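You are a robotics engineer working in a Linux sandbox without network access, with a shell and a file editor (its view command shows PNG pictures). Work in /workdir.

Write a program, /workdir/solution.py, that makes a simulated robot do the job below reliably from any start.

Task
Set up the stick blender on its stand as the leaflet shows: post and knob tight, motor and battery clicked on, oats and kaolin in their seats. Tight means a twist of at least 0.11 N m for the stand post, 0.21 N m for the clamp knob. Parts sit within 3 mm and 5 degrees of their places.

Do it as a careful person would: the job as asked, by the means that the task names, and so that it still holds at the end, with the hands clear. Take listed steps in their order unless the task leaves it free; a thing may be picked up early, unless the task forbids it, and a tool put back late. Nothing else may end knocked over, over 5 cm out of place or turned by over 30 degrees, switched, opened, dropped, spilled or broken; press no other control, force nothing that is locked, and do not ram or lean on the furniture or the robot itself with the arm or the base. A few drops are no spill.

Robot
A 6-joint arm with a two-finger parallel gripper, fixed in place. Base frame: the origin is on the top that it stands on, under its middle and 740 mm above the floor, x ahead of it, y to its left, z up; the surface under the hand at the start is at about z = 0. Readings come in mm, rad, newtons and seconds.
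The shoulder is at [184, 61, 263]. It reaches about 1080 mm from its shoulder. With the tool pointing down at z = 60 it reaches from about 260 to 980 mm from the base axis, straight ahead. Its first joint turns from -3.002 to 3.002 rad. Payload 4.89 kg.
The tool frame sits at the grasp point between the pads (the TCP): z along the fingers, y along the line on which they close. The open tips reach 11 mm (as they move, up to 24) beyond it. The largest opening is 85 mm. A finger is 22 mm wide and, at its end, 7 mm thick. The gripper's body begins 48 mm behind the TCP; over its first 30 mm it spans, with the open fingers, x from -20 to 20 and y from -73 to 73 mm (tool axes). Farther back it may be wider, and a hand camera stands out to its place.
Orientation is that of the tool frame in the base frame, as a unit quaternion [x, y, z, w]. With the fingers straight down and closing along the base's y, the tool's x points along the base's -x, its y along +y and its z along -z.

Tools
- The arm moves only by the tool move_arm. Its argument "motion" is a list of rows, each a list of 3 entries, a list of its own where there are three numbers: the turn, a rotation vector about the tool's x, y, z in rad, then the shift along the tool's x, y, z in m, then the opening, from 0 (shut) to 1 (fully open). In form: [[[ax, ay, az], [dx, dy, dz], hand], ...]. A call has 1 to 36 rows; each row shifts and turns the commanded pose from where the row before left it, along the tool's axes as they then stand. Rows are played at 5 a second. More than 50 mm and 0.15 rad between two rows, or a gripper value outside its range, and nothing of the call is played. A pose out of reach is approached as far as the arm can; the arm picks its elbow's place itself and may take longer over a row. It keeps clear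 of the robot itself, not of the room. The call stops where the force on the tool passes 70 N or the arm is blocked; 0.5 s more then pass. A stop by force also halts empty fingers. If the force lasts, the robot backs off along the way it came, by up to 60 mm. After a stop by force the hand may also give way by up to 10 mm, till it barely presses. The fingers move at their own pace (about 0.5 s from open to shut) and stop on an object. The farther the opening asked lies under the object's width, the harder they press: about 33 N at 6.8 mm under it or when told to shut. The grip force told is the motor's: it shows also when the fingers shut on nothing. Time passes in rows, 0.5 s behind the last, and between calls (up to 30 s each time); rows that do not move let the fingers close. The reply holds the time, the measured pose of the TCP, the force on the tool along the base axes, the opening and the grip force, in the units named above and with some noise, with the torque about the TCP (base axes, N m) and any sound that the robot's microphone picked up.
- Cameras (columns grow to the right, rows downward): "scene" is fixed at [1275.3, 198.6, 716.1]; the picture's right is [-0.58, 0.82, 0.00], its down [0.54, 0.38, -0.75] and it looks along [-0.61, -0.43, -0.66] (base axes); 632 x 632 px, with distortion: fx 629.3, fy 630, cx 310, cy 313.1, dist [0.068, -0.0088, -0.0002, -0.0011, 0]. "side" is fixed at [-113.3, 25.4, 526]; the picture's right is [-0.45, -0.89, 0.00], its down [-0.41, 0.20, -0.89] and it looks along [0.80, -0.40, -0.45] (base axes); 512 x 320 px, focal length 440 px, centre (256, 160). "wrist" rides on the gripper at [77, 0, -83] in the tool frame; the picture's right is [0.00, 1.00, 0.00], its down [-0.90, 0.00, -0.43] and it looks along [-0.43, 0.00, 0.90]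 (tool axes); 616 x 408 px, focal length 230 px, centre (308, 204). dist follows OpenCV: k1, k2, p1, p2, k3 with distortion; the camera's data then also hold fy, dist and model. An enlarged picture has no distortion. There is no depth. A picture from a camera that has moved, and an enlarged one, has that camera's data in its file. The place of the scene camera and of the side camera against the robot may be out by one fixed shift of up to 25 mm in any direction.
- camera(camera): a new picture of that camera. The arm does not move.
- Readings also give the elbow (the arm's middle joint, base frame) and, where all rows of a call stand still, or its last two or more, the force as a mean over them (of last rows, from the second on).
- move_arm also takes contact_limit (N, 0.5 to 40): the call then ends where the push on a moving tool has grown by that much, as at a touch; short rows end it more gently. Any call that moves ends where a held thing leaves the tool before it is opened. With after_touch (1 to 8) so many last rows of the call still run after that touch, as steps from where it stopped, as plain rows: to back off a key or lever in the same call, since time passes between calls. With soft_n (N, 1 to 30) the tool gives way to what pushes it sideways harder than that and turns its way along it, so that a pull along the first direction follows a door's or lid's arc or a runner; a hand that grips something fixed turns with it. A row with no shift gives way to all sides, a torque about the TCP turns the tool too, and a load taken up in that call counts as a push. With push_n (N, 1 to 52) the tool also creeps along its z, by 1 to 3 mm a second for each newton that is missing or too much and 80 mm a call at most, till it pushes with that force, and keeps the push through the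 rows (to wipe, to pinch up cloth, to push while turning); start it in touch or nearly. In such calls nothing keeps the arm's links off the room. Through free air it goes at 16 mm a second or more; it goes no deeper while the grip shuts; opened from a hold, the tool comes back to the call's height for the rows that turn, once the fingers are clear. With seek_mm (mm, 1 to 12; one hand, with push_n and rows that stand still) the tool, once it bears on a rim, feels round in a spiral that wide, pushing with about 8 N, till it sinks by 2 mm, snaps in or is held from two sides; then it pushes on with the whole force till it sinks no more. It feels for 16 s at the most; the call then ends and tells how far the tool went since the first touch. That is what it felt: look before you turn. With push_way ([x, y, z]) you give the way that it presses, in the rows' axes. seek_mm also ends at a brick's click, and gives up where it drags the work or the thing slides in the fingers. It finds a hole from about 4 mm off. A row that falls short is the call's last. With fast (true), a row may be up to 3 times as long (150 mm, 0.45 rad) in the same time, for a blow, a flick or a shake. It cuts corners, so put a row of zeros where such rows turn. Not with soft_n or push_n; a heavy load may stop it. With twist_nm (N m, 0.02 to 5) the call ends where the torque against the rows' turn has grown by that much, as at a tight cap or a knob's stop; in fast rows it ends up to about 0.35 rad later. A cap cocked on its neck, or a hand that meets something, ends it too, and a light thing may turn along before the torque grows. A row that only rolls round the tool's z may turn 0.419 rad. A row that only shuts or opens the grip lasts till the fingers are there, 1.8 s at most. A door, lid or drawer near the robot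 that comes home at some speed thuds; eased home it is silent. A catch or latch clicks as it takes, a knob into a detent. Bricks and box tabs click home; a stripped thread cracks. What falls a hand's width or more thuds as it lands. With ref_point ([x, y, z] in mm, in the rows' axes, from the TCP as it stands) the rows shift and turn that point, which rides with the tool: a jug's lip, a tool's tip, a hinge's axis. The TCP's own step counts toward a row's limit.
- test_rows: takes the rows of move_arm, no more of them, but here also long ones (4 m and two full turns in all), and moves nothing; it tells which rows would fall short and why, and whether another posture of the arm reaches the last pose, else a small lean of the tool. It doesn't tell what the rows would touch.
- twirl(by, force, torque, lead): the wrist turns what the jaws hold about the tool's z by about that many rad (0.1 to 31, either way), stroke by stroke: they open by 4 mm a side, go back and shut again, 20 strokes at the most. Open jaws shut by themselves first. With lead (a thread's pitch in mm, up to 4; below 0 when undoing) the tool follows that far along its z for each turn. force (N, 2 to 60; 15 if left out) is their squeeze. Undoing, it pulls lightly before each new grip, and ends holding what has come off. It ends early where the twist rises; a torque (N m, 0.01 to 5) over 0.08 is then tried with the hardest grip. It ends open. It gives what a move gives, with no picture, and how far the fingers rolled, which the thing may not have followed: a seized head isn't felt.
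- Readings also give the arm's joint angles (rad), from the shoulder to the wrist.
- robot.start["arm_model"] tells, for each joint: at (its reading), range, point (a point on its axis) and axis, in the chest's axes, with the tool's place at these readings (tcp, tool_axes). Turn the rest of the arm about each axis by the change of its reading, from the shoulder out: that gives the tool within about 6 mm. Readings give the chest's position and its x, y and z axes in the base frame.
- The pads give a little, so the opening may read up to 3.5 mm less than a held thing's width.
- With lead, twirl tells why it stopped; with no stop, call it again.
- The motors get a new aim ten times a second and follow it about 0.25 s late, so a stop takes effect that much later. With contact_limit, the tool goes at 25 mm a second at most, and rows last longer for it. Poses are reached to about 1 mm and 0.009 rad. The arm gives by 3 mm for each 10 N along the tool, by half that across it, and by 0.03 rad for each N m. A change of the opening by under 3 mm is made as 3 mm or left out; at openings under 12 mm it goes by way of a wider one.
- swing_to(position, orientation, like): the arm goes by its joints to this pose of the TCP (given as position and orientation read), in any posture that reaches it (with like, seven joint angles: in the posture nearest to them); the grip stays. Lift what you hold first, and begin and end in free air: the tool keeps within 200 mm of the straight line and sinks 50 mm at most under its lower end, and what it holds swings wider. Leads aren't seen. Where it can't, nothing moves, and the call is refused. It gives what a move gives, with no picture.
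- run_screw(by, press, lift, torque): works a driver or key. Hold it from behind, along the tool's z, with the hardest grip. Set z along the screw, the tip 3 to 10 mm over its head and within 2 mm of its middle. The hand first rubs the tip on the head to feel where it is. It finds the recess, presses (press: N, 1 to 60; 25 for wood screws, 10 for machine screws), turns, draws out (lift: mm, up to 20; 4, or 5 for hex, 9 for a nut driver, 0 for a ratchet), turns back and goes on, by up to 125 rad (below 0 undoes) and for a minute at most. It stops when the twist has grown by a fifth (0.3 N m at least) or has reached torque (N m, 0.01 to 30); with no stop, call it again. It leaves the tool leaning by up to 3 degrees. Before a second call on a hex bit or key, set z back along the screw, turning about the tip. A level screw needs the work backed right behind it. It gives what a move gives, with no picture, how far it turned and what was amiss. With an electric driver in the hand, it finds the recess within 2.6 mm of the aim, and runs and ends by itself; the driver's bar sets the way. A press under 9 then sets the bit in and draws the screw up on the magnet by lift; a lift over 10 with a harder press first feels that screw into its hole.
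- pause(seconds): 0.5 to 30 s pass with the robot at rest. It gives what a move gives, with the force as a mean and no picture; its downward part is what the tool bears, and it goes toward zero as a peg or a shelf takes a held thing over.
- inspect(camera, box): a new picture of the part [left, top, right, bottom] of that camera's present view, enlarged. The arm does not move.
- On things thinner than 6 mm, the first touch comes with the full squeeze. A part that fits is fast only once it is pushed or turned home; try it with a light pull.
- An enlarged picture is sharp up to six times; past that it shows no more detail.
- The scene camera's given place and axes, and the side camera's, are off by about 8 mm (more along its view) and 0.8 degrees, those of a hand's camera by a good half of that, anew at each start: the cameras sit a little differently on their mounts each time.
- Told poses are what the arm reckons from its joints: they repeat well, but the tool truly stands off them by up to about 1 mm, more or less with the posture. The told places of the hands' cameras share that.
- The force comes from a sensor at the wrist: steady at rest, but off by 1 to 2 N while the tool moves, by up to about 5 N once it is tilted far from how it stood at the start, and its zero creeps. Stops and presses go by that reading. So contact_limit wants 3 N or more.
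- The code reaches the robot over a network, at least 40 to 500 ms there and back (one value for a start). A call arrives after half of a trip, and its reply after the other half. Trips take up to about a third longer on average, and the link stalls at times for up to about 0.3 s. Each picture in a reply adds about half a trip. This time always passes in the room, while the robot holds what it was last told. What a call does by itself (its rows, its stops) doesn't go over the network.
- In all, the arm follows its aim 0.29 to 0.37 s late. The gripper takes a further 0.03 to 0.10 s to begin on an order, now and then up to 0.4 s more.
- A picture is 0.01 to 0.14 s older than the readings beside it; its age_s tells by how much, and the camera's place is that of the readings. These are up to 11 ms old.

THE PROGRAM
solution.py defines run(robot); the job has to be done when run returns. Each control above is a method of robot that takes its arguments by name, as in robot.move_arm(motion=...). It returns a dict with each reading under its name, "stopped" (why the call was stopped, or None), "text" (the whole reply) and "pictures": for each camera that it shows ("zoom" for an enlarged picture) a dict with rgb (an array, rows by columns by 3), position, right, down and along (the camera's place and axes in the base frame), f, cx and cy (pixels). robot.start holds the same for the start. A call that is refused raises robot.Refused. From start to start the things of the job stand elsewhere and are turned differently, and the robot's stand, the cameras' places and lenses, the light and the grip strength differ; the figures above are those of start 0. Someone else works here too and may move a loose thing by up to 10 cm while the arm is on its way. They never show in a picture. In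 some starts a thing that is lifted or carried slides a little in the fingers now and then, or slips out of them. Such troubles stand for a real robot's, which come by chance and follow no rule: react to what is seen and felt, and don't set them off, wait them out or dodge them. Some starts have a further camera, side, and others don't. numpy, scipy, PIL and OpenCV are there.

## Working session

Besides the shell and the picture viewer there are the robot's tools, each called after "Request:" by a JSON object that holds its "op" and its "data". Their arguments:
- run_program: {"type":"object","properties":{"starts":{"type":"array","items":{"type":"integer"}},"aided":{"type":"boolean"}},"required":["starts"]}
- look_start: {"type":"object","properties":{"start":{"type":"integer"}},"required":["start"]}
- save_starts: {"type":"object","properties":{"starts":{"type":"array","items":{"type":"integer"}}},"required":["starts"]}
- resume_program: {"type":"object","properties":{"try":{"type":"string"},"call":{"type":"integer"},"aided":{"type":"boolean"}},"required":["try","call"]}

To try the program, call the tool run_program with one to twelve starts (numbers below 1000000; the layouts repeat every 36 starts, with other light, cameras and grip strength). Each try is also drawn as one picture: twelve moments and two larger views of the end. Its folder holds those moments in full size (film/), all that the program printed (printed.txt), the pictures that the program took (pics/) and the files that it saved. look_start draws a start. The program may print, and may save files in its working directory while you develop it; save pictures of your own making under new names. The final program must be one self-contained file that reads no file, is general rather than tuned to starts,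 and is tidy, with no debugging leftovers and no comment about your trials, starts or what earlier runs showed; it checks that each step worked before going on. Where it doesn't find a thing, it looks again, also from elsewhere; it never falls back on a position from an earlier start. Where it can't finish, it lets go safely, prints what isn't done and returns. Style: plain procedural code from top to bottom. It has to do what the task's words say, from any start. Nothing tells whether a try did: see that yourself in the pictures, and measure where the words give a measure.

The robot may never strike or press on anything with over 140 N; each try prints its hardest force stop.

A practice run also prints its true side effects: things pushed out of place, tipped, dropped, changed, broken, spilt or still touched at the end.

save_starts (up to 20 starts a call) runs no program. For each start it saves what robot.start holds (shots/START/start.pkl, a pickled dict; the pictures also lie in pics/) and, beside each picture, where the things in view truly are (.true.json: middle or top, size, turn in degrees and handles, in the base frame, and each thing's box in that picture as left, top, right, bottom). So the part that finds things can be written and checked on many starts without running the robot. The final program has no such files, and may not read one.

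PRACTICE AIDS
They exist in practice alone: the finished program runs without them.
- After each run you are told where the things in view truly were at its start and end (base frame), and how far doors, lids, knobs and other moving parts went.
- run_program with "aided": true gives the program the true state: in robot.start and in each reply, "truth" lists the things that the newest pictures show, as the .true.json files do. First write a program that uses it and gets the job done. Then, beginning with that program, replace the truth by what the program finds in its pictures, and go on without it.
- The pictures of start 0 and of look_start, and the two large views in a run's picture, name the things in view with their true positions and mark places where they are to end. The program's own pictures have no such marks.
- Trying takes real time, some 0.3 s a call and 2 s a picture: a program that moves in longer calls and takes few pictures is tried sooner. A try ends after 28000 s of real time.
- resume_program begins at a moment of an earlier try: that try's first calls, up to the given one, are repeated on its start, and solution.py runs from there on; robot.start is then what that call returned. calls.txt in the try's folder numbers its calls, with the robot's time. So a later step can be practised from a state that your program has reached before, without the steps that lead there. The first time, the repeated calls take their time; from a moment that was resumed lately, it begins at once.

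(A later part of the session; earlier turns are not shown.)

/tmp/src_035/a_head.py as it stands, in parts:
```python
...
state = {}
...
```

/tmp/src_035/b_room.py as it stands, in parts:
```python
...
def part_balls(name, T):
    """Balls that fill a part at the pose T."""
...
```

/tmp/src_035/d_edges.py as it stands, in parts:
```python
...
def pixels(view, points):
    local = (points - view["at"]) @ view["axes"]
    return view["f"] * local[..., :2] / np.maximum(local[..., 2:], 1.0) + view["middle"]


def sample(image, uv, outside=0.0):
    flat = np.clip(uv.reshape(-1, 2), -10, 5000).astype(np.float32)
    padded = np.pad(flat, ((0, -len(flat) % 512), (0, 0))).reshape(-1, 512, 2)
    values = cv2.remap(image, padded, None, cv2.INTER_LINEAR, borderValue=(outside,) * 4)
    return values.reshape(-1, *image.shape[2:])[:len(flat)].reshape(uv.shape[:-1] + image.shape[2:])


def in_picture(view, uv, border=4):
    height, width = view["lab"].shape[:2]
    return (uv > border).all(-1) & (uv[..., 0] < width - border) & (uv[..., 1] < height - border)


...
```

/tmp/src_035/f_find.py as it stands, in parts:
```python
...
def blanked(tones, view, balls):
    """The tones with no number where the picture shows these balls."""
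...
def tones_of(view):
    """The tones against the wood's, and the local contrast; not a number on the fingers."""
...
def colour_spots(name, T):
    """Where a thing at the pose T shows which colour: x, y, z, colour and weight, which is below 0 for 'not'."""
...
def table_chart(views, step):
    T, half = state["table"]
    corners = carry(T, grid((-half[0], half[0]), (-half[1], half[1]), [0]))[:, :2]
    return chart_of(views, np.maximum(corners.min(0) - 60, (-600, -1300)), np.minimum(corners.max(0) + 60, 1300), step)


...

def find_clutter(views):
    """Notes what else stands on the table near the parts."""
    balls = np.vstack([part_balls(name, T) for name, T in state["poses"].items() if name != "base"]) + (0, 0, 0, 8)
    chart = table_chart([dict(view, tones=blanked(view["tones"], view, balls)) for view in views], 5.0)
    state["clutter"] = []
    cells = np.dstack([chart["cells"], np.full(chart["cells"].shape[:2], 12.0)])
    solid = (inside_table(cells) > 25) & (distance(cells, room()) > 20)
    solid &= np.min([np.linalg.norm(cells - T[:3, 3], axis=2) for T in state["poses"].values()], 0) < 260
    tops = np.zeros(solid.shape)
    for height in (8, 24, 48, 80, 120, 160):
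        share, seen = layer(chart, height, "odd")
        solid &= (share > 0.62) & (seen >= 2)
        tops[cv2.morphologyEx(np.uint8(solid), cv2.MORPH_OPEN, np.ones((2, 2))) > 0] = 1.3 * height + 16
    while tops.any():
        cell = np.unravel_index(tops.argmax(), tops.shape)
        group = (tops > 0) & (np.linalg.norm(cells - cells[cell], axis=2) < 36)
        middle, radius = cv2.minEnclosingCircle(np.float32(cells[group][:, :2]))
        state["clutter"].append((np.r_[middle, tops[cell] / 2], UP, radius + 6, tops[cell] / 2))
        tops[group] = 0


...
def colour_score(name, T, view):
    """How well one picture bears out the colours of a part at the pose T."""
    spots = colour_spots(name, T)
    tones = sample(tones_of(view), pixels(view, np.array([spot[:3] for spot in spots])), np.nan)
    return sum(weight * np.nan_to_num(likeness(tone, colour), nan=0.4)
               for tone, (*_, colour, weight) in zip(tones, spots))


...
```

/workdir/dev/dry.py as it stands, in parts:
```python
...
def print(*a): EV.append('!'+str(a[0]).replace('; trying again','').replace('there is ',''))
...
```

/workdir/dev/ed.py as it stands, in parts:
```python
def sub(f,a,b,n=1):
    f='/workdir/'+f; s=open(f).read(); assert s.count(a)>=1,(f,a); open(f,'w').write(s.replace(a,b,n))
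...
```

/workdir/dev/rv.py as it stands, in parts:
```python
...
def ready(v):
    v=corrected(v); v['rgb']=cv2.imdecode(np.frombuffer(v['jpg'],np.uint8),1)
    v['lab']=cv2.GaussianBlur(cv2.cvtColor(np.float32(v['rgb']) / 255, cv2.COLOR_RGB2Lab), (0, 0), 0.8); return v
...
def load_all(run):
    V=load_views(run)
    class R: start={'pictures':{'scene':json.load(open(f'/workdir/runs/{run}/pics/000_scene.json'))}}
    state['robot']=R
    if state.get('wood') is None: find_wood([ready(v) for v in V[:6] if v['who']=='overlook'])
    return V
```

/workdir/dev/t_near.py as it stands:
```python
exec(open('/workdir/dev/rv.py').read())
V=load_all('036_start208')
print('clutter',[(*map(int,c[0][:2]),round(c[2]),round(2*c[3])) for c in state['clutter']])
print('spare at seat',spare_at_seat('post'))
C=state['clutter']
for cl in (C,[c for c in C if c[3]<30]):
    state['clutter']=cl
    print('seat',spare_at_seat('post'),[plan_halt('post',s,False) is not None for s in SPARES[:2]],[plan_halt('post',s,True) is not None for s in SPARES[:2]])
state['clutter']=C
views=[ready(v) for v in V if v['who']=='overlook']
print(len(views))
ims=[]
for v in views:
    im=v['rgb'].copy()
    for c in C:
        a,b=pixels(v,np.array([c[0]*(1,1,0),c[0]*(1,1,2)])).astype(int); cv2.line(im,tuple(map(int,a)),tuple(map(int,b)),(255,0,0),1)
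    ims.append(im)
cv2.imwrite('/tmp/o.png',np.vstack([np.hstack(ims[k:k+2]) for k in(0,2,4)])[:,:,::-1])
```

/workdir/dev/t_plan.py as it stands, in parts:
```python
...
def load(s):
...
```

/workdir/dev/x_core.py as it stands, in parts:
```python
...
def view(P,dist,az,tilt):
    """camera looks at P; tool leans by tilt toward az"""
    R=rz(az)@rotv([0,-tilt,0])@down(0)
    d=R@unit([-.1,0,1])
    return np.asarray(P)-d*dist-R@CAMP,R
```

```bash
cd /workdir; cat src/a_head.py src/e_see.py
```

```text
"""Sets up the stick blender on its stand, in the order of the leaflet.

Lengths are in mm, angles in rad, poses are 4 x 4 matrices in the base frame.
A part's own frame has its origin in the middle of its foot and z along its axis.
"""
import itertools

import cv2
import numpy as np
from scipy.optimize import least_squares
from scipy.spatial import KDTree
from scipy.spatial.transform import Rotation

# ---------------------------------------------------------------- the robot

SHOULDER = np.array([60.0, 0.0, 263.0])
UPPER_ARM, FOREARM, WRIST_SIDE, WRIST_OUT, TOOL_LENGTH = 425.0, 392.2, 134.0, 99.8, 242.1
WRIST_RADIUS, FOREARM_RADIUS = 43.0, 61.0
JOINT_LOW = np.array([-2.06, -1.2, 0.07, -0.6, 0.4, -2.95])
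JOINT_HIGH = np.array([1.9, 1.9, 2.74, 4.4, 2.74, 2.95])
CAMERA_AT = np.array([76.9, 0.0, -82.3])
CAMERA_AXES = np.array([[0.0, -0.90259, -0.43051], [1.0, 0.0, 0.0], [0.0, -0.43051, 0.90259]])
FULL_OPENING = 85.0

# ---------------------------------------------------------------- the parts

# Outlines of the turned parts from foot to top: radius, height, whether a line shows there.
# Through a jar's glass its filling shows.
JAR = [(23.9, 0.5, 1), (22.3, 1.2, 0), (22.3, 4.1, 1), (22.3, 31.5, 1), (22.3, 43, 0), (24.1, 43, 1), (24, 54.7, 1)]
OUTLINES = {
    "post": [(16, 0, 1), (16, 6, 1), (11, 6, 1), (11, 148.7, 1), (7, 148.7, 1), (7, 160.5, 1),
             (5.5, 162.5, 0), (3.9, 162.5, 0), (3.9, 172, 0), (2, 176, 0)],
    "shaft": [(28, 0.5, 1), (28, 10, 0), (26.3, 17, 0), (21.5, 28, 0), (11.3, 41, 0), (7, 50, 0), (7, 124, 0),
              (17, 139.5, 0), (17, 164, 1), (15, 166, 1), (11, 166, 1), (11, 177, 1), (8, 180, 1)],
    "lid": [(49, 0, 0), (49, 6.5, 0), (58, 6.5, 0), (58, 9.5, 1), (24, 11.5, 1), (24, 34, 1), (18.4, 34, 1)],
    "knob": [(11, 0, 0), (11, 5.5, 0), (16.8, 5.5, 1), (16.6, 18.5, 1), (9, 20.5, 0), (2, 21, 0)],
    "motor": [(23, 0, 1), (23, 15.2, 1), (23, 70.2, 1), (22.8, 104.3, 1), (12, 104.3, 1), (12, 112.6, 1),
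              (9.7, 116, 1)],
    "battery": [(23, 0, 1), (23, 11.7, 1), (23, 29.6, 1), (23, 33.7, 1), (23, 39.5, 1), (20, 44, 1)],
    "jug": [(41.7, 0, 1), (53.7, 120.4, 1)], "oats": JAR, "kaolin": JAR,
}
# Half of the jug's rim from the spout's tip to where it turns into a circle; the handle is at +x.
SPOUT = [(-100.8, 0), (-98.7, 3.7), (-94.1, 5.7), (-85, 7.7), (-75.1, 11.2), (-65.3, 17.3), (-54.9, 25.9),
         (-44.8, 34.8), (-34.8, 42.2), (-25, 47.8), (-13.8, 51.8)]
HANDLE = [(56, 0, 113.6), (75, 0, 113.6), (82.3, 0, 109), (84.3, 0, 100), (86.1, 0, 84), (80.7, 0, 43)]
JUG_RIM, JUG_WALL, JUG_FOOT, JUG_HEIGHT = 53.7, 51.0, 41.7, 120.4
# How far from straight down the handle of a lying jug may point, between resting on it and on the spout.
JUG_ROLLS = np.radians((56, 90, 122, -56, -90, -122))
HOLDER_SPAN, HOLDER_HEIGHT = 85.0, 14.0
PLATE_HALF, PLATE_TOP, RING_TOP = (117.5, 85.0), 16.0, 24.0
JUG_SEAT, STUD, OATS_SEAT, KAOLIN_SEAT = (-57.6, -25.0), (-57.6, 60.0), (80.6, -36.0), (80.6, 46.1)

# Upright cylinders that enclose each part: x, y, radius, bottom, top.
HULLS = {
    "post": [(0, 0, 16, 0, 6), (0, 0, 11, 0, 149), (0, 0, 7, 149, 163), (0, 0, 4, 163, 176)],
    "jug": [(0, 0, 48, 0, 60), (0, 0, 54, 60, 120), (-52, 0, 22, 70, 120), (-84, 0, 17, 100, 120),
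            (66, 0, 12, 98, 116), (85, 0, 8, 40, 112)],
    "shaft": [(0, 0, 28, 0, 28), (0, 0, 20, 28, 46), (0, 0, 7, 46, 125), (0, 0, 17, 125, 164), (0, 0, 11, 164, 180)],
    "lid": [(0, 0, 58, 0, 11), (0, 0, 24, 11, 34)],
    "holder": [(0, 0, 26, 0, 14), (0, 35, 9, 0, 14), (0, 48, 9, 0, 14), (0, 61, 9, 0, 14), (0, 85, 15.5, 0, 14)],
    "knob": [(0, 0, 17, 0, 21)],
    "motor": [(0, 0, 23, 0, 104), (0, 0, 11.5, 104, 116)],
    "battery": [(0, 0, 23, 0, 44)],
    "oats": [(0, 0, 24, 0, 55)],
    "kaolin": [(0, 0, 24, 0, 55)],
}
HEIGHTS = {name: max(piece[4] for piece in hull) for name, hull in HULLS.items()}
# How far each thing extends, roughly, along its longest side.
SPANS = {**HEIGHTS, "holder": 120.0, "base": 200.0, "leaflet": 400.0}

# Where the parts are held: the width, the height of the pads' aim with how far the TCP stays behind it,
# and the height of the middle.
WIDTHS = {"post": 22, "jug": 4, "shaft": 34, "lid": 48, "holder": 18, "knob": 33.5, "motor": 46, "battery": 46,
          "oats": 48, "kaolin": 48}
GRIP_HEIGHTS = {"post": (136, 0), "shaft": (153, 3), "lid": (24, 12), "knob": (12, 14), "motor": (82, 0),
                "battery": (28, 3), "oats": (36, 3), "kaolin": (36, 3)}
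MIDDLES = {"post": 84, "jug": 60, "shaft": 150, "lid": 24, "knob": 12, "motor": 48, "battery": 24,
           "oats": 30, "kaolin": 30}
SMALL = ("knob", "battery", "oats", "kaolin")
# The gaps asked for round the hand and the arm beyond the least, as the room gets tighter.
SPARES = (2.0, -2.0, -6.0, -10.0)
# How far from its middle a long part may be held to be set down elsewhere.
ASIDE = {"post": (-40, 0, 40), "motor": (-18, 0, 8)}

# The leaflet's steps: where on the base each part ends and how high, from how far above it is brought in,
# and how far above its seat it is still free.
STEPS = {
    "post": (STUD, 16.0, 35, 18), "jug": (JUG_SEAT, 16.0, 25, 12), "shaft": (JUG_SEAT, 20.0, 135, 6),
    "lid": (JUG_SEAT, 130.0, 85, 74), "holder": (JUG_SEAT, 164.2, 48, 40), "knob": (STUD, 178.5, 28, 16),
    "motor": (JUG_SEAT, 186.0, 30, 16), "battery": (JUG_SEAT, 290.5, 27, 15),
    "oats": (OATS_SEAT, 16.0, 22, 10), "kaolin": (KAOLIN_SEAT, 16.0, 22, 10),
}
# Screwed parts: the twist aimed at and the least that will do (N m), how it grows for each rad, the thread's length.
# The post gets more than the knob, which would else turn it on and take the holder along.
THREADS = {"post": (0.33, 0.17, 0.2, 3.5), "knob": (0.265, 0.245, 0.6, 7.0)}
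PITCH = 1.25
# Parts that click on, and how high over their seats they rest before that.
CLICKED = {"motor": 9.0, "battery": 6.0}
UNDER = {"lid": "shaft", "holder": "shaft", "motor": "shaft", "battery": "motor"}
# The motor's buttons lie along its x, at these heights.
BUTTON_RADIUS, BUTTON_HEIGHTS = 24.0, (78.0, 93.0)
BACK_OFF, NEAR, LIFT, TALLEST = 75.0, 32.0, 40.0, 182.0
UP = np.array([0.0, 0.0, 1.0])

# Colours as brightness, redness and yellowness against the table's wood: their middles and spreads.
COLOURS = {
    "wood": ((-0.1, 0, 0), (0.7, 0.055, 0.085)), "blue": ((-0.15, -0.58, -0.48), (0.6, 0.2, 0.1)),
    "teal": ((-0.3, -0.35, -0.3), (0.6, 0.12, 0.07)), "green": ((-0.9, -0.62, -0.27), (1.2, 0.35, 0.11)),
    "red": ((-0.6, 0.75, -0.18), (0.9, 0.4, 0.2)), "gold": ((-0.45, 0.08, 0.5), (0.6, 0.12, 0.28)),
    "white": ((0.3, -0.12, -0.23), (0.36, 0.06, 0.07)), "black": ((-1.4, -0.12, -0.24), (0.9, 0.12, 0.17)),
    "grey": ((0, -0.1, -0.2), (0.6, 0.08, 0.1)), "misty": ((-0.05, -0.06, -0.19), (0.3, 0.045, 0.065)),
}
# The colours of a standing part, in rings: middle, radius, height, colour and weight (below 0 where it must not show).
TOP_COLOURS = {
    "base": [((10, 0), 0, 16, "teal", 0.05), ((10, 60), 12, 16, "teal", 0.1), ((20, -65), 12, 16, "teal", 0.1),
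             ((-100, 60), 12, 16, "teal", 0.1), (JUG_SEAT, 28, 16, "teal", 0.2), (JUG_SEAT, 47, 24, "black", 0.25),
             (OATS_SEAT, 27, 24, "gold", 0.1), (OATS_SEAT, 27, 24, "teal", -0.1), (KAOLIN_SEAT, 27, 24, "white", 0.2),
             ((0, 100), 8, 16, "teal", -0.1), ((0, -100), 8, 16, "teal", -0.1)],
    "lid": [((0, 0), 48, 8, "blue", 1), ((0, 0), 68, 8, "blue", -1)],
    "knob": [((0, 0), 11, 16, "red", 1), ((0, 0), 26, 16, "red", -1)],
    "oats": [((0, 0), 17, 56, "gold", 1), ((0, 0), 34, 56, "gold", -1)],
    "kaolin": [((0, 0), 17, 56, "white", 1), ((0, 0), 34, 56, "white", -1)],
    "battery": [((0, 0), 0, 44, "black", 0.3), ((0, 0), 16, 44, "black", 0.7), ((0, 0), 34, 44, "black", -1)],
    "motor": [((0, 0), 18, 104, "black", 0.6), ((0, 0), 0, 112, "gold", 0.2), ((0, 0), 0, 40, "odd", 0.2),
              ((0, 0), 34, 104, "black", -0.6)],
    "holder": [((0, 0), 22, 8, "black", 0.5), ((0, 46), 3, 8, "black", 0.25), ((0, HOLDER_SPAN), 11, 8, "black", 0.25),
               ((0, 0), 0, 8, "black", -0.3), ((22, 50), 3, 8, "black", -0.25), ((-22, 50), 3, 8, "black", -0.25)],
    "shaft": [((0, 0), 4, 176, "black", 0.6), ((0, 0), 22, 176, "black", -0.6), ((0, 0), 14, 8, "odd", 0.3),
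              ((0, 0), 0, 144, "odd", 0.1), ((0, 0), 0, 80, "odd", 0.1), ((0, 0), 45, 0, "odd", -0.2)],
    "post": [((0, 0), 12, 8, "odd", 0.4), ((0, 0), 4, 64, "odd", 0.15), ((0, 0), 4, 120, "odd", 0.15),
             ((0, 0), 4, 152, "odd", 0.3), ((0, 0), 28, 8, "odd", -0.55), ((0, 0), 24, 152, "odd", -0.4)],
    "jug": [((0, 0), 30, 0, "misty", 0.6), ((0, 0), 25, 48, "misty", 0.2), ((0, 0), 25, 96, "misty", 0.2),
            ((0, 0), 58, 0, "wood", 0.3), ((0, 0), 58, 0, "misty", -0.3)],
}
# The colours along a lying part: height and colour.
SIDE_COLOURS = {
    "post": [(height, "odd") for height in (4, 25, 50, 75, 100, 125, 145, 158)],
    "jug": [(height, "misty") for height in (15, 45, 75, 105)],
    "motor": [(7, "green"), (30, "odd"), (55, "odd"), (79, "black"), (96, "black")],
    "shaft": [(8, "odd"), (25, "odd"), (70, "odd"), (105, "odd"), (150, "odd"), (173, "black")],
    "battery": [(6, "green"), (20, "black"), (38, "black")],
    "knob": [(8, "red"), (16, "red")],
    "oats": [(10, "odd"), (30, "odd"), (49, "gold")],
    "kaolin": [(10, "odd"), (30, "odd"), (49, "white")],
}

# What the program knows while it runs.
state = {}


# ---------------------------------------------------------------- poses

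def unit(v):
    return v / np.maximum(np.linalg.norm(v, axis=-1, keepdims=True), 1e-12)


def pose(shift=(0, 0, 0), turn=(0, 0, 0)):
    """The pose with this origin and rotation vector; either may be a list of them."""
    shift, turn = np.broadcast_arrays(np.asarray(shift, float), np.asarray(turn, float))
    T = np.zeros(shift.shape[:-1] + (4, 4))
    T[..., :3, :3] = Rotation.from_rotvec(turn.reshape(-1, 3).copy()).as_matrix().reshape(shift.shape + (3,))
    T[..., :3, 3] = shift
    T[..., 3, 3] = 1
    return T


def spin(angle):
    return pose(turn=np.asarray(angle, float)[..., None] * UP)


def raised(T, height):
    return pose(np.asarray(height, float)[..., None] * UP) @ T


def inverse(T):
    return np.linalg.inv(T)


def carry(T, points):
    """Points of the frame T in its parent frame."""
    return np.asarray(points, float) @ np.swapaxes(T[..., :3, :3], -1, -2) + T[..., None, :3, 3]


def turn_of(T):
    return Rotation.from_matrix(T[..., :3, :3]).as_rotvec()


def heading(T):
    return np.arctan2(T[1, 0], T[0, 0])


def lean(T):
    return np.arccos(np.clip(T[2, 2], -1, 1))


def upright(T):
    return lean(T) < 0.3


def lying(name):
    """The pose of a turned part that has rolled onto its side, with its middle over the origin."""
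    outline = np.array(OUTLINES[name], float)
    tilts = np.radians(np.arange(50, 130, 0.1))
    depth = (outline[:, :1] * np.sin(tilts) - (outline[:, 1:2] - MIDDLES[name]) * np.cos(tilts)).max(0)
    dips = np.flatnonzero((depth[1:-1] <= depth[:-2]) & (depth[1:-1] <= depth[2:])) + 1
    best = dips[np.abs(tilts[dips] - np.pi / 2).argmin()]
    return pose((0, 0, depth[best]), (0, tilts[best], 0)) @ pose((0, 0, -MIDDLES[name]))


def grid(*axes):
    return np.array(list(itertools.product(*axes)), float)


def centre_of(name):
    """The point half way up the part's axis."""
    return HEIGHTS[name] / 2 * UP


# The tool's turn with the fingers straight down.
DOWN = pose(turn=(0, np.pi, 0))
# A leaflet's frame has its origin in the middle of its lower edge and y toward its back; the board leans back.
LEAFLET_HALF, LEAFLET_SLOPE = np.array([211.0, 152.5]), 1.058
LEAFLET_BOARD = pose(turn=(LEAFLET_SLOPE, 0, 0)) @ pose((0, LEAFLET_HALF[1], 0))


# ---------------------------------------------------------------- pictures

def corrected(view):
    """The view with the hand camera's measured seat put in for the told one."""
    seat = state["seat"]
    at = view["told_at"] - state["told_shift"][:3] + view["told_axes"] @ seat[:3]
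    return dict(view, at=at, axes=view["told_axes"] @ pose(turn=seat[3:])[:3, :3])


def as_view(picture):
    axes = Rotation.from_matrix(np.stack([picture["right"], picture["down"], picture["along"]], 1)).as_matrix()
    lab = cv2.GaussianBlur(cv2.cvtColor(np.float32(picture["rgb"]) / 255, cv2.COLOR_RGB2Lab), (0, 0), 0.8)
    grain = np.median(np.linalg.norm(lab[:, 2:] - lab[:, :-2], axis=2)) / 2
    at = np.array(picture["position"], float)
    return {"rgb": np.asarray(picture["rgb"]), "lab": lab, "grain": 0.35 + 1.6 * grain, "f": picture["f"],
            "middle": np.array([picture["cx"], picture["cy"]]) - 0.5, "at": at, "axes": axes,
            "told_at": at, "told_axes": axes, "fingers": np.zeros((0, 4))}


def look(points=None, margin=12.0):
    """A picture of the hand camera; with points, enlarged to the part that shows them."""
    robot, tool = state["robot"], state["tool"]
    picture = None
    if points is not None:
        whole = state["robot"].start["pictures"]["wrist"]
        size = np.array(np.shape(whole["rgb"])[1::-1], float)
        guess = {"at": carry(tool, [CAMERA_AT])[0], "axes": tool[:3, :3] @ CAMERA_AXES,
                 "f": whole["f"], "middle": size / 2}
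        uv = np.clip(pixels(guess, points), 0, size)
        half = (np.ptp(uv, axis=0) / 2 + margin * zoom_at(guess, points) + 4)
        half = size / 2 * np.clip((half / (size / 2)).max(), 1 / 6, 1)
        middle = np.clip((uv.min(0) + uv.max(0)) / 2, half, size - half)
        if half[0] < 0.45 * size[0]:
            part = [int(k) for k in np.r_[middle - half, middle + half]]
            picture = robot.inspect(camera="wrist", box=part)["pictures"]["zoom"]
    if picture is None:
        picture = robot.camera(camera="wrist")["pictures"]["wrist"]
    view = as_view(picture)
    turned = view["axes"] @ CAMERA_AXES.T
    view["shift"] = view["at"] - turned @ CAMERA_AT - tool[:3, 3]
    shift = np.c_[np.eye(3), turned] @ state["told_shift"]
    view["tool"] = pose(view["at"] - shift - turned @ CAMERA_AT, Rotation.from_matrix(turned).as_rotvec())
    balls = tool_balls(state["reply"]["grip_width"])
    balls = balls[(balls[:, 2] > -80) & (balls[:, 0] < 30)]
    view["fingers"] = np.c_[carry(view["tool"], balls[:, :3]), balls[:, 3]]
    view["held"] = state["held"] and (state["held"][0], view["tool"] @ state["held"][1])
    return corrected(view)


def behind_fingers(view, points):
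    ray = unit(points - view["at"])
    off = view["fingers"][:, :3] - view["at"]
    along = ray @ off.T
    miss = (off ** 2).sum(1) - along ** 2
    nearer = along < np.linalg.norm(points - view["at"], axis=-1, keepdims=True) + 2
    return ((miss < (view["fingers"][:, 3] + 1) ** 2) & nearer).any(-1)


def hidden(view, points, name):
    """Which points of the named part lie behind the fingers or behind another thing."""
    boxes, cylinders = room(without=(name, "jug", "base", "unknown"))
    cylinders = cylinders[len(state["clutter"]):]
    if view.get("held") and view["held"][0] not in (name, "jug"):
        cylinders += cylinders_of(*view["held"])
    reach = np.linalg.norm(view["at"] - points, axis=1, keepdims=True)
    along = np.minimum(np.arange(3, 240, 8.0), reach - 5)
    if view.get("held") and view["held"][0] != name:
        along = np.hstack([along, np.maximum(reach - np.arange(60, 300, 8.0), 3)])
    rays = points[:, None] + unit(view["at"] - points)[:, None] * along[..., None]
    return (distance(rays, (boxes, cylinders)) < -0.5).any(1) | behind_fingers(view, points)


def corners_of(name, T):
    """Points that span the part."""
    if name == "base":
        return carry(T, grid((-PLATE_HALF[0], PLATE_HALF[0]), (-PLATE_HALF[1], PLATE_HALF[1]), (PLATE_TOP,)))
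    return carry(T, np.vstack([circle((x, y), radius, z)[0][::4] for x, y, radius, *ends in HULLS[name] for z in ends]))


def facing(bearing, tilt=0.0, roll=0.0):
    """The tool's turn with the camera on the near side, leaning by tilt toward the bearing and rolled."""
    return spin(bearing) @ pose(turn=np.multiply.outer(np.pi - tilt, (0, 1, 0))) @ spin(roll)


def bearing_of(point):
    return np.arctan2(point[1] - SHOULDER[1], point[0] - SHOULDER[0])


def base_edges(view, leeway):
    """The view, points on the base's lines and the edges that it shows for them; None if the base doesn't fit."""
    base, steps = state["poses"]["base"], np.linspace(-1, 1, 5)
    across = np.arange(-leeway, leeway + 1, 3.0)
    T, _ = fit("base", base, [view], base, (10, 10, 10, 0, 0, 0.1),
               grid(across, across, 0.8 * leeway * steps, [0], [0], leeway / 300 * steps), blur=3.5)
    T, share = fit("base", T, [view], T, (5, 5, 6, 0.01, 0.01, 0.02), blur=3.0)
    points, tangents = visible_lines("base", T, view)
    return (view, points) + nearest_edges(view, carry(T, points), tangents @ T[:3, :3].T, 0.8) if share > 0.55 else None


def calibrate(views):
    """Measures the hand camera's seat, and the base, from pictures of the base taken from several sides."""

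    def misfit(values, bound):
        state["seat"] = values[3:9]
        T = base @ pose((*values[:2], 0), (0, 0, values[2]))
        errors = [values[3:9] / (4, 4, 4, 0.008, 0.008, 0.008), values[9:] / 0.3]
        for (view, points, uv, across, clear), stray in zip(matches, values[9:].reshape(-1, 3)):
            gaps = ((pixels(corrected(view), carry(T, points) + stray) - uv) * across).sum(1) * clear
            errors.append(bound * np.arctan(gaps / bound) * 30 / np.sqrt(len(points)))
        return np.concatenate(errors)

    if len(views) < 5:
        return False
    # The camera's told place stands off the tool's by a shift in the base frame and another in the tool frame.
    turns = np.vstack([np.c_[np.eye(3), view["tool"][:3, :3]] for view in views])
    state["told_shift"] = np.linalg.lstsq(turns, np.concatenate([view["shift"] for view in views]), rcond=0.03)[0]
    for leeway, needed in ((21, 3), (6, 5)):
        base = state["poses"]["base"]
        matches = [match for match in (base_edges(corrected(view), leeway) for view in views) if match]
        if len(matches) < needed:
            return False
        values = np.r_[0, 0, 0, state["seat"], np.zeros(3 * len(matches))]
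        for bound in (20.0, 0.6):
            values = least_squares(misfit, values, x_scale="jac", args=(bound,), max_nfev=12).x
        state["seat"] = values[3:9]
        state["poses"]["base"] = base @ pose((*values[:2], 0), (0, 0, values[2]))
    return np.abs(values[9:]).max() < 2.5


def measure_base():
    """Looks at the base from many sides."""
    middle = state["poses"]["base"][:3, 3]
    views = []
    for roll, pitch, sway, ahead, aside, away in (
            (2.7, 0, 0, 20, -100, 260), (2.7, -0.5, 0, 0, 0, 260), (1.4, 0, 0, 20, 0, 230), (1.4, 0.5, 0, 0, 0, 260),
            (0, 0, 0, 40, -130, 270), (0, 0, 0.5, 0, 0, 240), (0, 0.5, 0, 0, 0, 240), (0, 0, -0.5, 0, 0, 240),
            (0, 0, 0, 40, 130, 270), (-1.5, 0.4, 0, 0, 0, 260), (-1.5, 0, 0, -20, 0, 340)):
        for more in (0, 40, 90):
            goal = pose(middle) @ facing(bearing_of(middle), 0, roll) @ pose(turn=(sway, pitch, 0))
            goal = aloft(goal @ pose((ahead, aside, -away - more)), 0, 2000)
            if clearance(goal[None], tool_balls(FULL_OPENING), room())[0] > 22 and travel(goal, rest=3, insist=False):
                views.append(look(corners_of("base", state["poses"]["base"])))
                break
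    return calibrate(views)
```

```bash
cd /workdir; python3 dev/t_near.py | cut -c1-300
```

```text
clutter [(780, -300, 41, 224), (815, -290, 41, 224), (852, -263, 35, 224), (912, -268, 39, 224), (949, -259, 26, 224), (775, -246, 28, 224), (97, -248, 21, 224), (807, -238, 35, 224), (877, -235, 34, 224), (832, -228, 25, 224), (932, -230, 35, 224), (775, -208, 29, 224), (952, -208, 25, 224), (922, 
spare at seat 2.0
seat 2.0 [False, False] [False, False]
seat 2.0 [True, True] [True, True]
16
```

View /tmp/o.png

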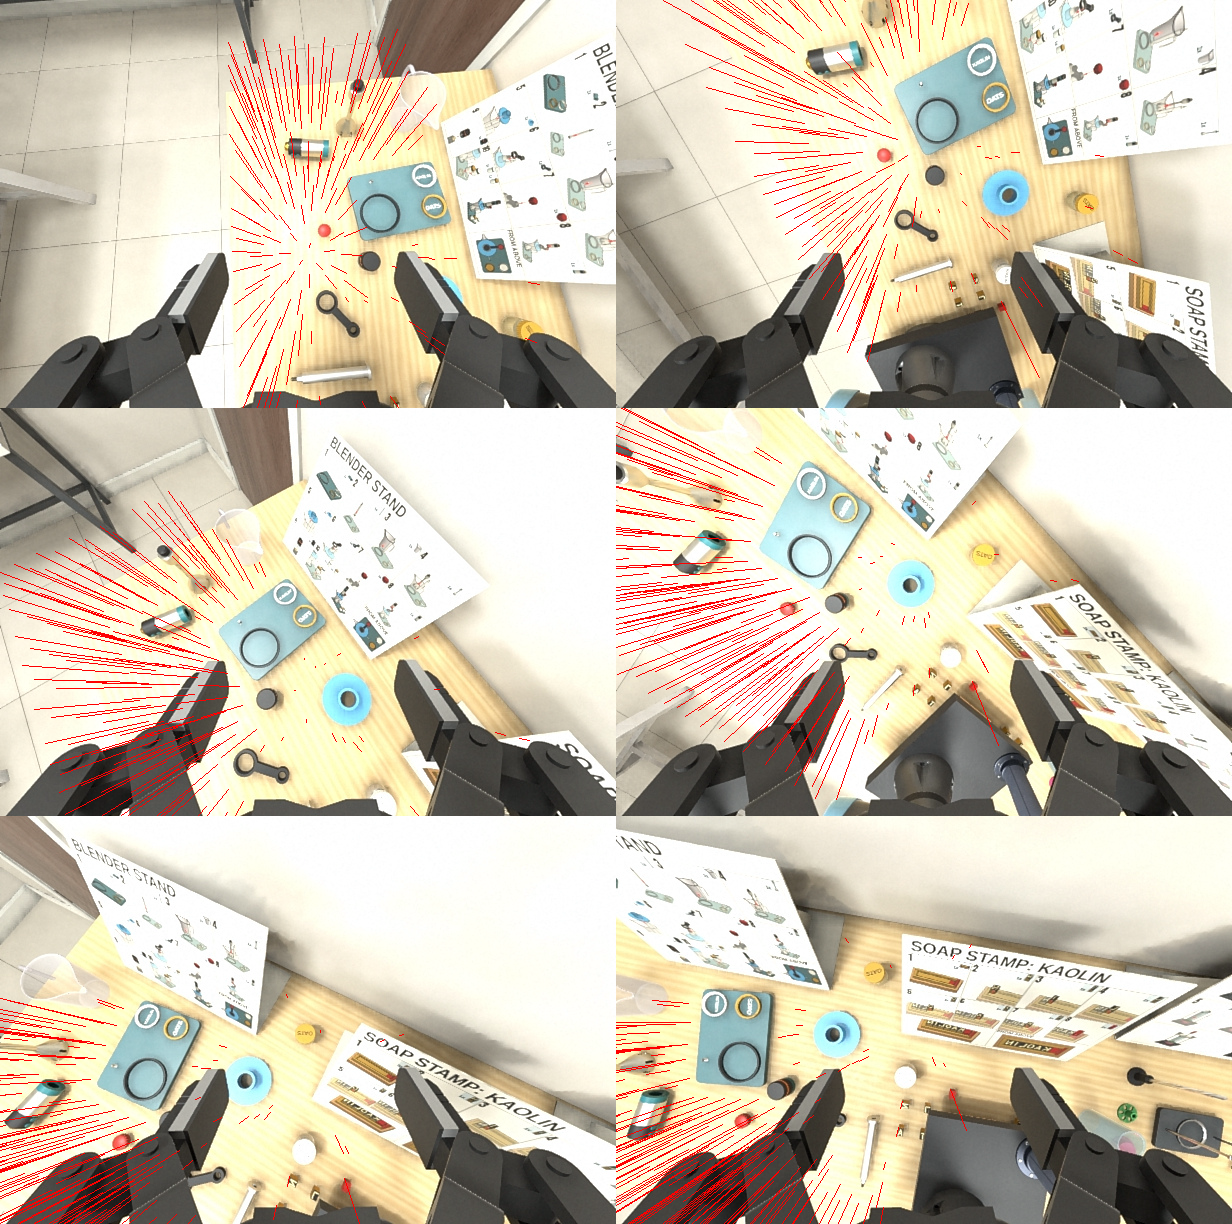

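```bash
cd /workdir; cat > /tmp/e1.py <<'EOF'
exec(open('/workdir/dev/ed.py').read())
sub('src/f_find.py','''def find_clutter(views):
    """Notes what else stands on the table near the parts."""
    balls = np.vstack([part_balls(name, T) for name, T in state["poses"].items() if name != "base"]) + (0, 0, 0, 8)
    chart = table_chart([dict(view, tones=blanked(view["tones"], view, balls)) for view in views], 5.0)
''','''def without_glare(view):
    """The view's tones, with the wood's hue put in where the picture is too bright to show it."""
    glare = (cv2.blur(view["rgb"][..., 0], (3, 3)) > 246) & (view["tones"][..., 0] < 0.3)
    return np.where(glare[..., None], view["tones"] * np.float32((1, 0, 0, 1)), view["tones"])


def find_clutter(views):
    """Notes what else stands on the table near the parts."""
    balls = np.vstack([part_balls(name, T) for name, T in state["poses"].items() if name != "base"]) + (0, 0, 0, 8)
    chart = table_chart([dict(view, tones=blanked(without_glare(view), view, balls)) for view in views], 5.0)
''')
EOF
python3 /tmp/e1.py; dev/build.sh z_dev.py
cat > dev/t_glare.py <<'EOF'
exec(open('/workdir/dev/rv.py').read())
import sys
for run in sys.argv[1:]:
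    V=load_all(run)
    views=[ready(v) for v in V[:6] if v['who']=='overlook']
    for v in views: v['tones']=tones_of(v)
    if run!='036_start208':
        tr=json.load(open(sorted(glob.glob(f'/workdir/runs/{run}/pics/000_scene.json'))[0]))
    old=len(state['clutter']); state['clutter']=[]
    keep=without_glare
    without_glare=lambda v:v['tones']; find_clutter(views); a=list(state['clutter']); state['clutter']=[]
    without_glare=keep; find_clutter(views); b=state['clutter']
    f=lambda C:(len(C),int(sum(c[2]**2*c[3] for c in C)/1000))
    print(run,old,f(a),f(b),np.round(state['wood'],2))
    if run=='036_start208':
        print([(*map(int,c[0][:2]),round(c[2]),round(2*c[3])) for c in b])
        ims=[]
        for v in views:
            im=v['rgb'].copy()
            for c in b:
                p,q=pixels(v,np.array([c[0]*(1,1,0),c[0]*(1,1,2)])).astype(int); cv2.line(im,tuple(map(int,p)),tuple(map(int,q)),(255,0,0),2)
            ims.append(im)
        cv2.imwrite('/tmp/o.png',np.vstack([np.hstack(ims[k:k+2]) for k in(0,2)])[:,:,::-1])
EOF
python3 dev/t_glare.py 036_start208 036_start207 036_start209 036_start210 036_start211 036_start212 036_start213 036_start216 036_start217 036_start218; dev/ev.sh 036_start208 "confirm" 200 | head -30
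```

```text
036_start208 138 (165, 15836) (6, 107) [5.42 0.07 0.27]
[(95, -248, 23, 224), (125, -595, 34, 47), (212, -195, 19, 47), (210, -130, 17, 47), (417, -563, 21, 26), (297, -528, 10, 26)]
036_start207 0 (32, 1699) (32, 1699) [4.86 0.16 0.33]
036_start209 0 (28, 1694) (28, 1694) [5.01 0.13 0.27]
036_start210 0 (29, 1747) (29, 1747) [5.24 0.13 0.21]
036_start211 0 (45, 2910) (45, 2910) [4.84 0.12 0.28]
036_start212 0 (36, 1885) (36, 1885) [5.02 0.11 0.25]
036_start213 0 (29, 1696) (29, 1696) [4.97 0.08 0.23]
036_start216 0 (28, 1607) (28, 1607) [5.12 0.19 0.29]
036_start217 0 (34, 2267) (34, 2267) [5.06 0.07 0.27]
036_start218 0 (39, 2421) (39, 2421) [5.03 0.08 0.23]
 135.2 confirm lid up sure 0.49 at [404.9 -338.64 24.] yaw 0 from [408. -326.53 24.] share/col 0.85 0.15
 141.3 confirm jug up sure 2.10 at [885.2 -346.72 60.] yaw 7 from [900. -354.53 60.] share/col 0.63 0.68
 151.1 confirm knob up sure 1.47 at [594.58 -88.43 12.] yaw 0 from [592. -90.53 12.] share/col 0.62 0.97
 156.0 confirm oats up sure 1.75 at [328.34 -500.07 30.] yaw 0 from [328. -498.53 30.] share/col 0.73 0.98
 159.6 confirm kaolin up sure 1.63 at [214.94 -273.11 30.] yaw 0 from [220. -270.53 30.] share/col 0.68 0.90
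 168.0 confirm motor lying sure 1.93 at [815.98 -75.94 23.] yaw -100 from [812. -70.53 23.] share/col 0.81 0.81
 181.5 confirm holder up sure 1.88 at [426.1 -74.92 0.] yaw 129 from [428. -74.53 0.] share/col 0.79 0.80
 185.3 confirm battery up sure 1.87 at [510.56 -185.95 24.] yaw 0 from [508. -186.53 24.] share/col 0.78 0.63
 191.6 confirm shaft up sure 1.95 at [876.38 -181.94 150.] yaw 0 from [868. -182.53 150.] share/col 0.82 0.67
 198.0 confirm post lying sure 1.65 at [275.51 -68.32 13.27] yaw -90 from [276. -70.53 13.27] share/col 0.69 0.78
 236.0 confirm lid up sure 0.66 at [410.38 -337.84 24.] yaw 0 from [424. -334.53 24.] share/col 0.28 0.65
 236.0 confirm lid up sure 1.72 at [404.94 -338.59 24.] yaw 0 from [398. -333.53 24.] share/col 0.82 0.52
```

```bash
cd /workdir; cat > /tmp/t.py <<'EOF'
exec(open('/workdir/dev/rv.py').read())
V=load_all('036_start208')
P=state['poses']
for k,v in enumerate(V):
    if v['who'] not in('confirm','overlook'): continue
    v=ready(v); t=tones_of(v)
    for n in ('lid',):
        sp=colour_spots(n,P[n]); pts=np.array([s[:3] for s in sp if s[4]>0]); uv=pixels(v,pts)
        if in_picture(v,uv).all():
            print(k,v['who'],n,np.nanmedian(sample(t,uv,np.nan),0).round(2),np.median(sample(np.float32(v['rgb']),uv),0).round(),round(colour_score(n,P[n],v),2))
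EOF
python3 /tmp/t.py 2>&1 | grep -v Warn; cat src/i_steps.py
```

```text
  print(k,v['who'],n,np.nanmedian(sample(t,uv,np.nan),0).round(2),np.median(sample(np.float32(v['rgb']),uv),0).round(),round(colour_score(n,P[n],v),2))
0 overlook lid [nan nan nan nan] [ 92. 114. 120.] 0.0
1 overlook lid [-0.09 -0.58 -0.42  0.  ] [133. 221. 254.] 0.8
2 overlook lid [-0.01 -0.55 -0.3   0.  ] [152. 249. 254.] 0.11
3 overlook lid [ 0.08 -0.37 -0.28  0.  ] [189. 255. 255.] 0.0
4 overlook lid [ 0.06 -0.38 -0.28  0.01] [191. 253. 254.] -0.05
5 overlook lid [ 0.06 -0.43 -0.27  0.01] [178. 254. 255.] -0.05
6 overlook lid [-0.04 -0.55 -0.34  0.01] [147. 237. 255.] 0.39
7 overlook lid [ 0.05 -0.43 -0.28  0.  ] [176. 254. 254.] 0.0
8 overlook lid [ 0.07 -0.39 -0.27  0.02] [185. 254. 253.] 0.0
9 overlook lid [ 0.08 -0.34 -0.28  0.01] [194. 254. 254.] -0.05
10 overlook lid [nan nan nan nan] [130. 128. 121.] 0.0
11 overlook lid [-0.08 -0.58 -0.41  0.  ] [132. 220. 254.] 0.86
12 overlook lid [-0.05 -0.54 -0.34 -0.  ] [148. 238. 253.] 0.25
13 overlook lid [ 0.01 -0.51 -0.3   0.  ] [158. 246. 254.] 0.02
14 overlook lid [ 0.06 -0.39 -0.27  0.01] [185. 254. 255.] -0.1
15 overlook lid [ 0.05 -0.43 -0.27  0.01] [177. 254. 254.] 0.0
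27 confirm lid [-0.03 -0.51 -0.3   0.01] [156. 247. 254.] 0.14
47 confirm lid [-0.08 -0.58 -0.41  0.02] [136. 224. 254.] 0.65
49 confirm lid [-0.06 -0.58 -0.37  0.02] [140. 234. 254.] 0.51
# ---------------------------------------------------------------- keeping track of the stand

def seat_of(name):
    """The part's pose on the base, as the leaflet has it."""
    spot, height = STEPS[name][:2]
    return state["poses"]["base"] @ pose((*spot, height)) @ spin(-np.pi / 2 * (name == "motor"))


def places_for(name):
    """The poses in which the part may be put on, in line with what it goes onto."""
    seat, poses = seat_of(name), state["poses"]
    if name in UNDER:
        under = poses[UNDER[name]]
        off = 0.7 * (under[:3, 3] + under[:3, 2] * (seat[2, 3] - under[2, 3]) - seat[:3, 3]) * (1, 1, 0)
        if name == "holder":
            post = seat @ pose((0, HOLDER_SPAN, 0))
            return (post @ spin(np.clip(off @ seat[:3, 0] / HOLDER_SPAN, -0.04, 0.04)) @ inverse(post) @ seat)[None]
        seat = pose(off) @ seat
    return seat @ spin(np.radians(np.arange(0, 1 if name in ("jug", "motor") else 360, 15)))


def shifted(name, T):
    """How far a point of the thing is, at the most, from where it was."""
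    return np.linalg.norm(corners_of(name, T) - corners_of(name, state["poses"][name]), axis=1).max()


def stand_stays(name):
    """Whether a picture shows the base, or else what the held part goes onto, where it was."""
    for other in ["base"] + [UNDER[name] for _ in range(name in UNDER)]:
        T = state["poses"][other]
        T, share = on_table(other, T, [look(corners_of(other, T))], 6)
        if share > 0.35:
            return shifted(other, T) < 3
    return False


def follow_base(views):
    """Measures the base in these pictures, or else in new ones, and follows it if it has moved."""
    base = state["poses"]["base"]
    T, share = on_table("base", base, views, 6) if views else (base, 0)
    if share < 0.35:
        views = []
        for _ in range(3):
            go_to_see("base", base, 430, views)
            views.append(look())
        chart = chart_of(views, base[:2, 3] - 330, base[:2, 3] + 330, 4.0)
        guesses = [base] + [T for _, T in candidates(chart, "base", np.eye(4), inside_table(chart["cells"]) > 20, 3)]
        T, share = max((on_table("base", guess, views, 16) for guess in guesses), key=lambda result: result[1])
        T, share = on_table("base", T, [look(corners_of("base", T))] + views, 4)
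        if share < 0.28:
            raise Trouble("the base is not to be found")
    if shifted("base", T) > 2.2:
        for name in state["done"]:
            state["poses"][name] = T @ inverse(base) @ state["poses"][name]
        state["poses"]["base"] = T


def measure(name, views, leaning=0.015):
    """Measures a part on the stand anew; True if the pictures show it."""
    T = state["poses"][name]
    steps, turns = np.linspace(-3, 3, 5), name in ("jug", "holder")
    T, share = fit(name, T, views, T @ pose(centre_of(name)), (2, 2, 2, leaning, leaning, 0.06 * turns),
                   grid(steps, steps, steps, [0], [0], steps / 30 if turns else [0]), blur=1.5)
    if share > 0.25:
        state["poses"][name] = T
    return share > 0.25


def sits(name, slack=2.5):
    """Whether the part, as last measured, is within slack mm of where the leaflet has it."""
    off = inverse(seat_of(name)) @ state["poses"][name]
    miss = carry(off, [centre_of(name)])[0] - centre_of(name)
    turned = abs(heading(off)) if name in ("jug", "holder") else 0
    return np.linalg.norm(miss[:2]) < slack and abs(miss[2] + 0.6) < slack + 0.8 and max(lean(off), turned) < slack / 45


def inspect_step(name, slack):
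    """Looks at the part that has just been put on from two sides or more; True if it is seen there."""
    shown = [name] + {"lid": ["shaft"], "holder": ["shaft"], "knob": ["shaft", "holder"]}.get(name, [])
    views, wide, seen = [], [], False
    for count in range(4):
        if count:
            go_to_see(name, state["poses"][name], 280, views)
        views.append(look(np.vstack([corners_of(part, state["poses"][part]) for part in shown])))
        wide.append(look(corners_of("base", state["poses"]["base"])))
        if count:
            follow_base(wide)
            seen = measure(name, views)
            for part in shown[1:]:
                measure(part, views, leaning=0)
            if seen and sits(name, slack):
                break
    return seen


# ---------------------------------------------------------------- fastening

def press(force, rows=8, **options):
    """Pushes the held part straight down with this force; True if it clicks."""
    down = -state["tool"][2, :3]
    follow(np.array([state["tool"]]), rows, push_n=force, push_way=down.tolist(), **options)
    return "heard:" in state["reply"]["text"] and "thud" not in state["reply"]["text"]


def ease_in(place, allowed):
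    """Helps the held part down with a light push; True if it is no higher than allowed then."""
    for options in ({}, {"soft_n": 2}, {"seek_mm": 3}):
        if height_over(place) > allowed:
            press(8, **options)
    return height_over(place) <= allowed


def twist_felt():
    return np.dot(state["reply"]["torque"], -state["tool"][:3, 2])


def tighten(name):
    """Turns the part on in one firm grip, slowly till it is snug, then by ever smaller steps; True if it is tight."""
    aim, least, stiffness, _ = THREADS[name]
    zeros = []
    for _ in range(3):
        set_opening(WIDTHS[name] + 8, rest=1)
        zeros.append(twist_felt())
    set_opening(WIDTHS[name] - 12, rest=2)
    if follow(state["aim"] @ spin(0.075 * np.arange(1, 37)), twist_nm=0.06):
        return False
    move(state["aim"], rest=2)
    felt, turned = [0.0, twist_felt() - np.mean(zeros)], 0.0
    most = min(1.35 * aim / stiffness, JOINT_HIGH[5] - 0.3 - joints_for(state["aim"])[0][5])
    while np.mean(felt[-2:]) < aim and turned < most:
        step = np.clip(0.45 * (aim - felt[-1]) / stiffness, 0.014 / stiffness, 0.06 / stiffness)
        move(state["aim"] @ spin(step), rest=2)
        felt.append(twist_felt() - np.mean(zeros))
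        turned += step
    return np.convolve(felt, (0.5, 0.5)).max() > least


def screw_on(name, place):
    """Twirls the part, which stands on its thread, nearly all the way down and then tightens it."""
    length = THREADS[name][3]
    high, left = np.clip(height_over(place), 0, length), 2 * np.pi * length / PITCH
    state["held"], state["poses"][name] = None, place
    over = pose(place[:3, 3] + sum(GRIP_HEIGHTS[name]) * UP) @ facing(bearing_of(place[:3, 3]))
    set_opening(WIDTHS[name] + 12, rest=1)
    move(raised(over, high) @ spin(heading(inverse(over) @ state["tool"])), 2.0)
    snug = False
    for _ in range(16):
        set_opening(WIDTHS[name] + 12, rest=1)
        roll = -1.6 if snug else joints_for(state["tool"])[0][5]
        follow(swung(state["tool"], raised(over, high) @ spin(roll - joints_for(over)[0][5])))
        settle(state["aim"])
        if snug and tighten(name):
            state["fastened"].add(name)
            return let_go(name)
        if not snug:
            before = state["tool"][2, 3]
            reply = take_in(state["robot"].twirl(by=min(left, 18), force=12, torque=0.07, lead=PITCH))
            state["aim"], state["opening"] = state["tool"], reply["grip_width"]
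            high, left = max(high - (before - state["tool"][2, 3]), 0), left - abs(reply["fingers rolled"])
            if reply["grip_width"] < WIDTHS[name] + 2:
                let_go(name)
                raise Trouble(f"the {name} has left its thread")
        snug = left < 0.5 or not snug and bool(reply["stopped"])
    let_go(name)
    raise Stuck(f"the {name} does not get tight")


def click_on(name, place):
    """Pushes the held part home, ever harder, till it clicks."""
    for force in (12, 22, 28):
        clicked = press(force, 10)
        if clicked:
            press(force, 4)
            break
    press(2, 6)
    let_go(name)
    if not clicked:
        push_home(name, place)
    state["fastened"].add(name)


def push_home(name, place):
    """Presses on the part's top with the shut fingers."""
    tips = pose(place[:3, 3] + HEIGHTS[name] * UP) @ pose(turn=turn_of(state["tool"])) @ pose((0, 0, -tip_reach(0)))
    set_opening(0, rest=2)
    travel(raised(tips, 25))
    settle(raised(tips, 25))
    move(raised(state["aim"], -30), 1.5, contact_limit=4)
    clicked = press(20, 8) | press(34, 10)
    press(2, 6)
    high = state["tool"][2, 3] - tips[2, 3]
    move(raised(state["tool"], 30), 10.0)
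    if not clicked and not -5 < high < 2.5:
        raise Trouble(f"the {name} does not click on")


# ---------------------------------------------------------------- the job

def bring(name):
    """Takes the part and brings it over its seat; gives its pose there."""
    rise, looked = STEPS[name][2], False
    for _ in range(5):
        if not state["held"]:
            take(name)
        places = places_for(name)
        cost = cost_at(places @ inverse(state["held"][1]), name, rise, room(), spare_at_seat(name) - 3)
        for place in places[np.argsort(cost)[:min(np.isfinite(cost).sum(), 6)]]:
            if hover(place, rise):
                check_hold()
                if looked or stand_stays(name):
                    return place
                follow_base([])
                looked = True
                break
        else:
            set_down()
    raise Trouble(f"there is no way to put the {name} on")


def put_on(name, slack):
    """One try at a step of the leaflet."""
    rise, free = STEPS[name][2:]
    resting = THREADS[name][3] if name in THREADS else CLICKED.get(name, 0.0)
    if not state["held"]:
        take(name)
    if caught(name, held_pose()):
        place = min(places_for(name), key=lambda T: abs(heading(inverse(T) @ held_pose())))
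        move(raised(place, height_over(place)) @ inverse(state["held"][1]), 2.0)
    else:
        place = bring(name)
        lower(place, rise, free, resting)
    if not ease_in(place, resting + 2.0):
        move(raised(place, rise) @ inverse(state["held"][1]), 5.0)
        if stand_stays(name):
            set_down()
        else:
            follow_base([])
        raise Trouble(f"the {name} does not go down to its seat")
    if name in THREADS:
        screw_on(name, place)
    elif name in CLICKED:
        click_on(name, place)
    else:
        let_go(name)
    state["poses"][name] = place
    if not inspect_step(name, slack):
        search_for(name)
    if not sits(name, 6.0 if name in state["fastened"] else slack):
        raise Trouble(f"the {name} does not sit in its place")


def recover(name):
    """After a mishap, finds out where the parts are; True if the named one sits in its place after all."""
    take_in(state["robot"].pause(seconds=1.0))
    state["aim"] = state["tool"]
    lost = [part for part in STEPS if part not in state["poses"]] + [name] * (name in state["fastened"])
    if state["held"]:
        part = state["held"][0]
        if in_hand():
            lost.remove(part)
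            if part != name:
                set_down()
        elif holding():
            put_down_anyhow()
        else:
            let_go(part)
    for part in dict.fromkeys(lost):
        search_for(part)
    if name in state["fastened"] and sits(name, 6.0):
        return True
    state["fastened"].discard(name)
    return name in lost and name not in THREADS and name not in CLICKED and sits(name, 2.2)


def do_step(name):
    """Does one step of the leaflet, and tries again after a mishap."""
    for count, slack in enumerate((2.2, 2.5, 2.8, 3.0, 3.0, 3.0, 3.0)):
        try:
            if count and recover(name):
                return
            for part in shut_in_by(name) if count < 3 and not state["held"] else ():
                take(part, due=False)
            return put_on(name, slack)
        except Trouble as trouble:
            print(f"{trouble}; trying again")
    raise Trouble(f"the {name} could not be put on")


def clear_off():
    """Puts down what the hand holds and takes it up and away."""
    for way_down in (set_down, put_down_anyhow, lambda: let_go(state["held"][0])):
        try:
            if state["held"]:
                way_down()
            travel(aloft(state["tool"], 480, 480), insist=False)
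            return
        except Exception as trouble:
            print(f"While clearing off: {trouble}")


def run(robot):
    state.clear()
    state.update(robot=robot, poses={}, done=[], fastened=set(), fixtures=[], leaflets=[], clutter=[], held=None,
                 unknown=True, seat=np.zeros(6), told_shift=np.zeros(6), opening=FULL_OPENING)
    take_in(robot.start)
    state["aim"] = state["tool"]
    try:
        survey()
        for name in STEPS:
            do_step(name)
            state["done"].append(name)
    except Exception as trouble:  # Whatever has gone wrong, the hand still has to let go and clear off.
        print(f"Stopped: {trouble}")
    clear_off()
    missing = [name for name in STEPS if name not in state["done"]]
    astray = [name for name in state["done"] if not sits(name, 3.0)]
    if astray:
        print("Not quite in place: " + ", ".join(astray))
    print("Not done: " + ", ".join(missing) if missing else "The blender is set up.")
```

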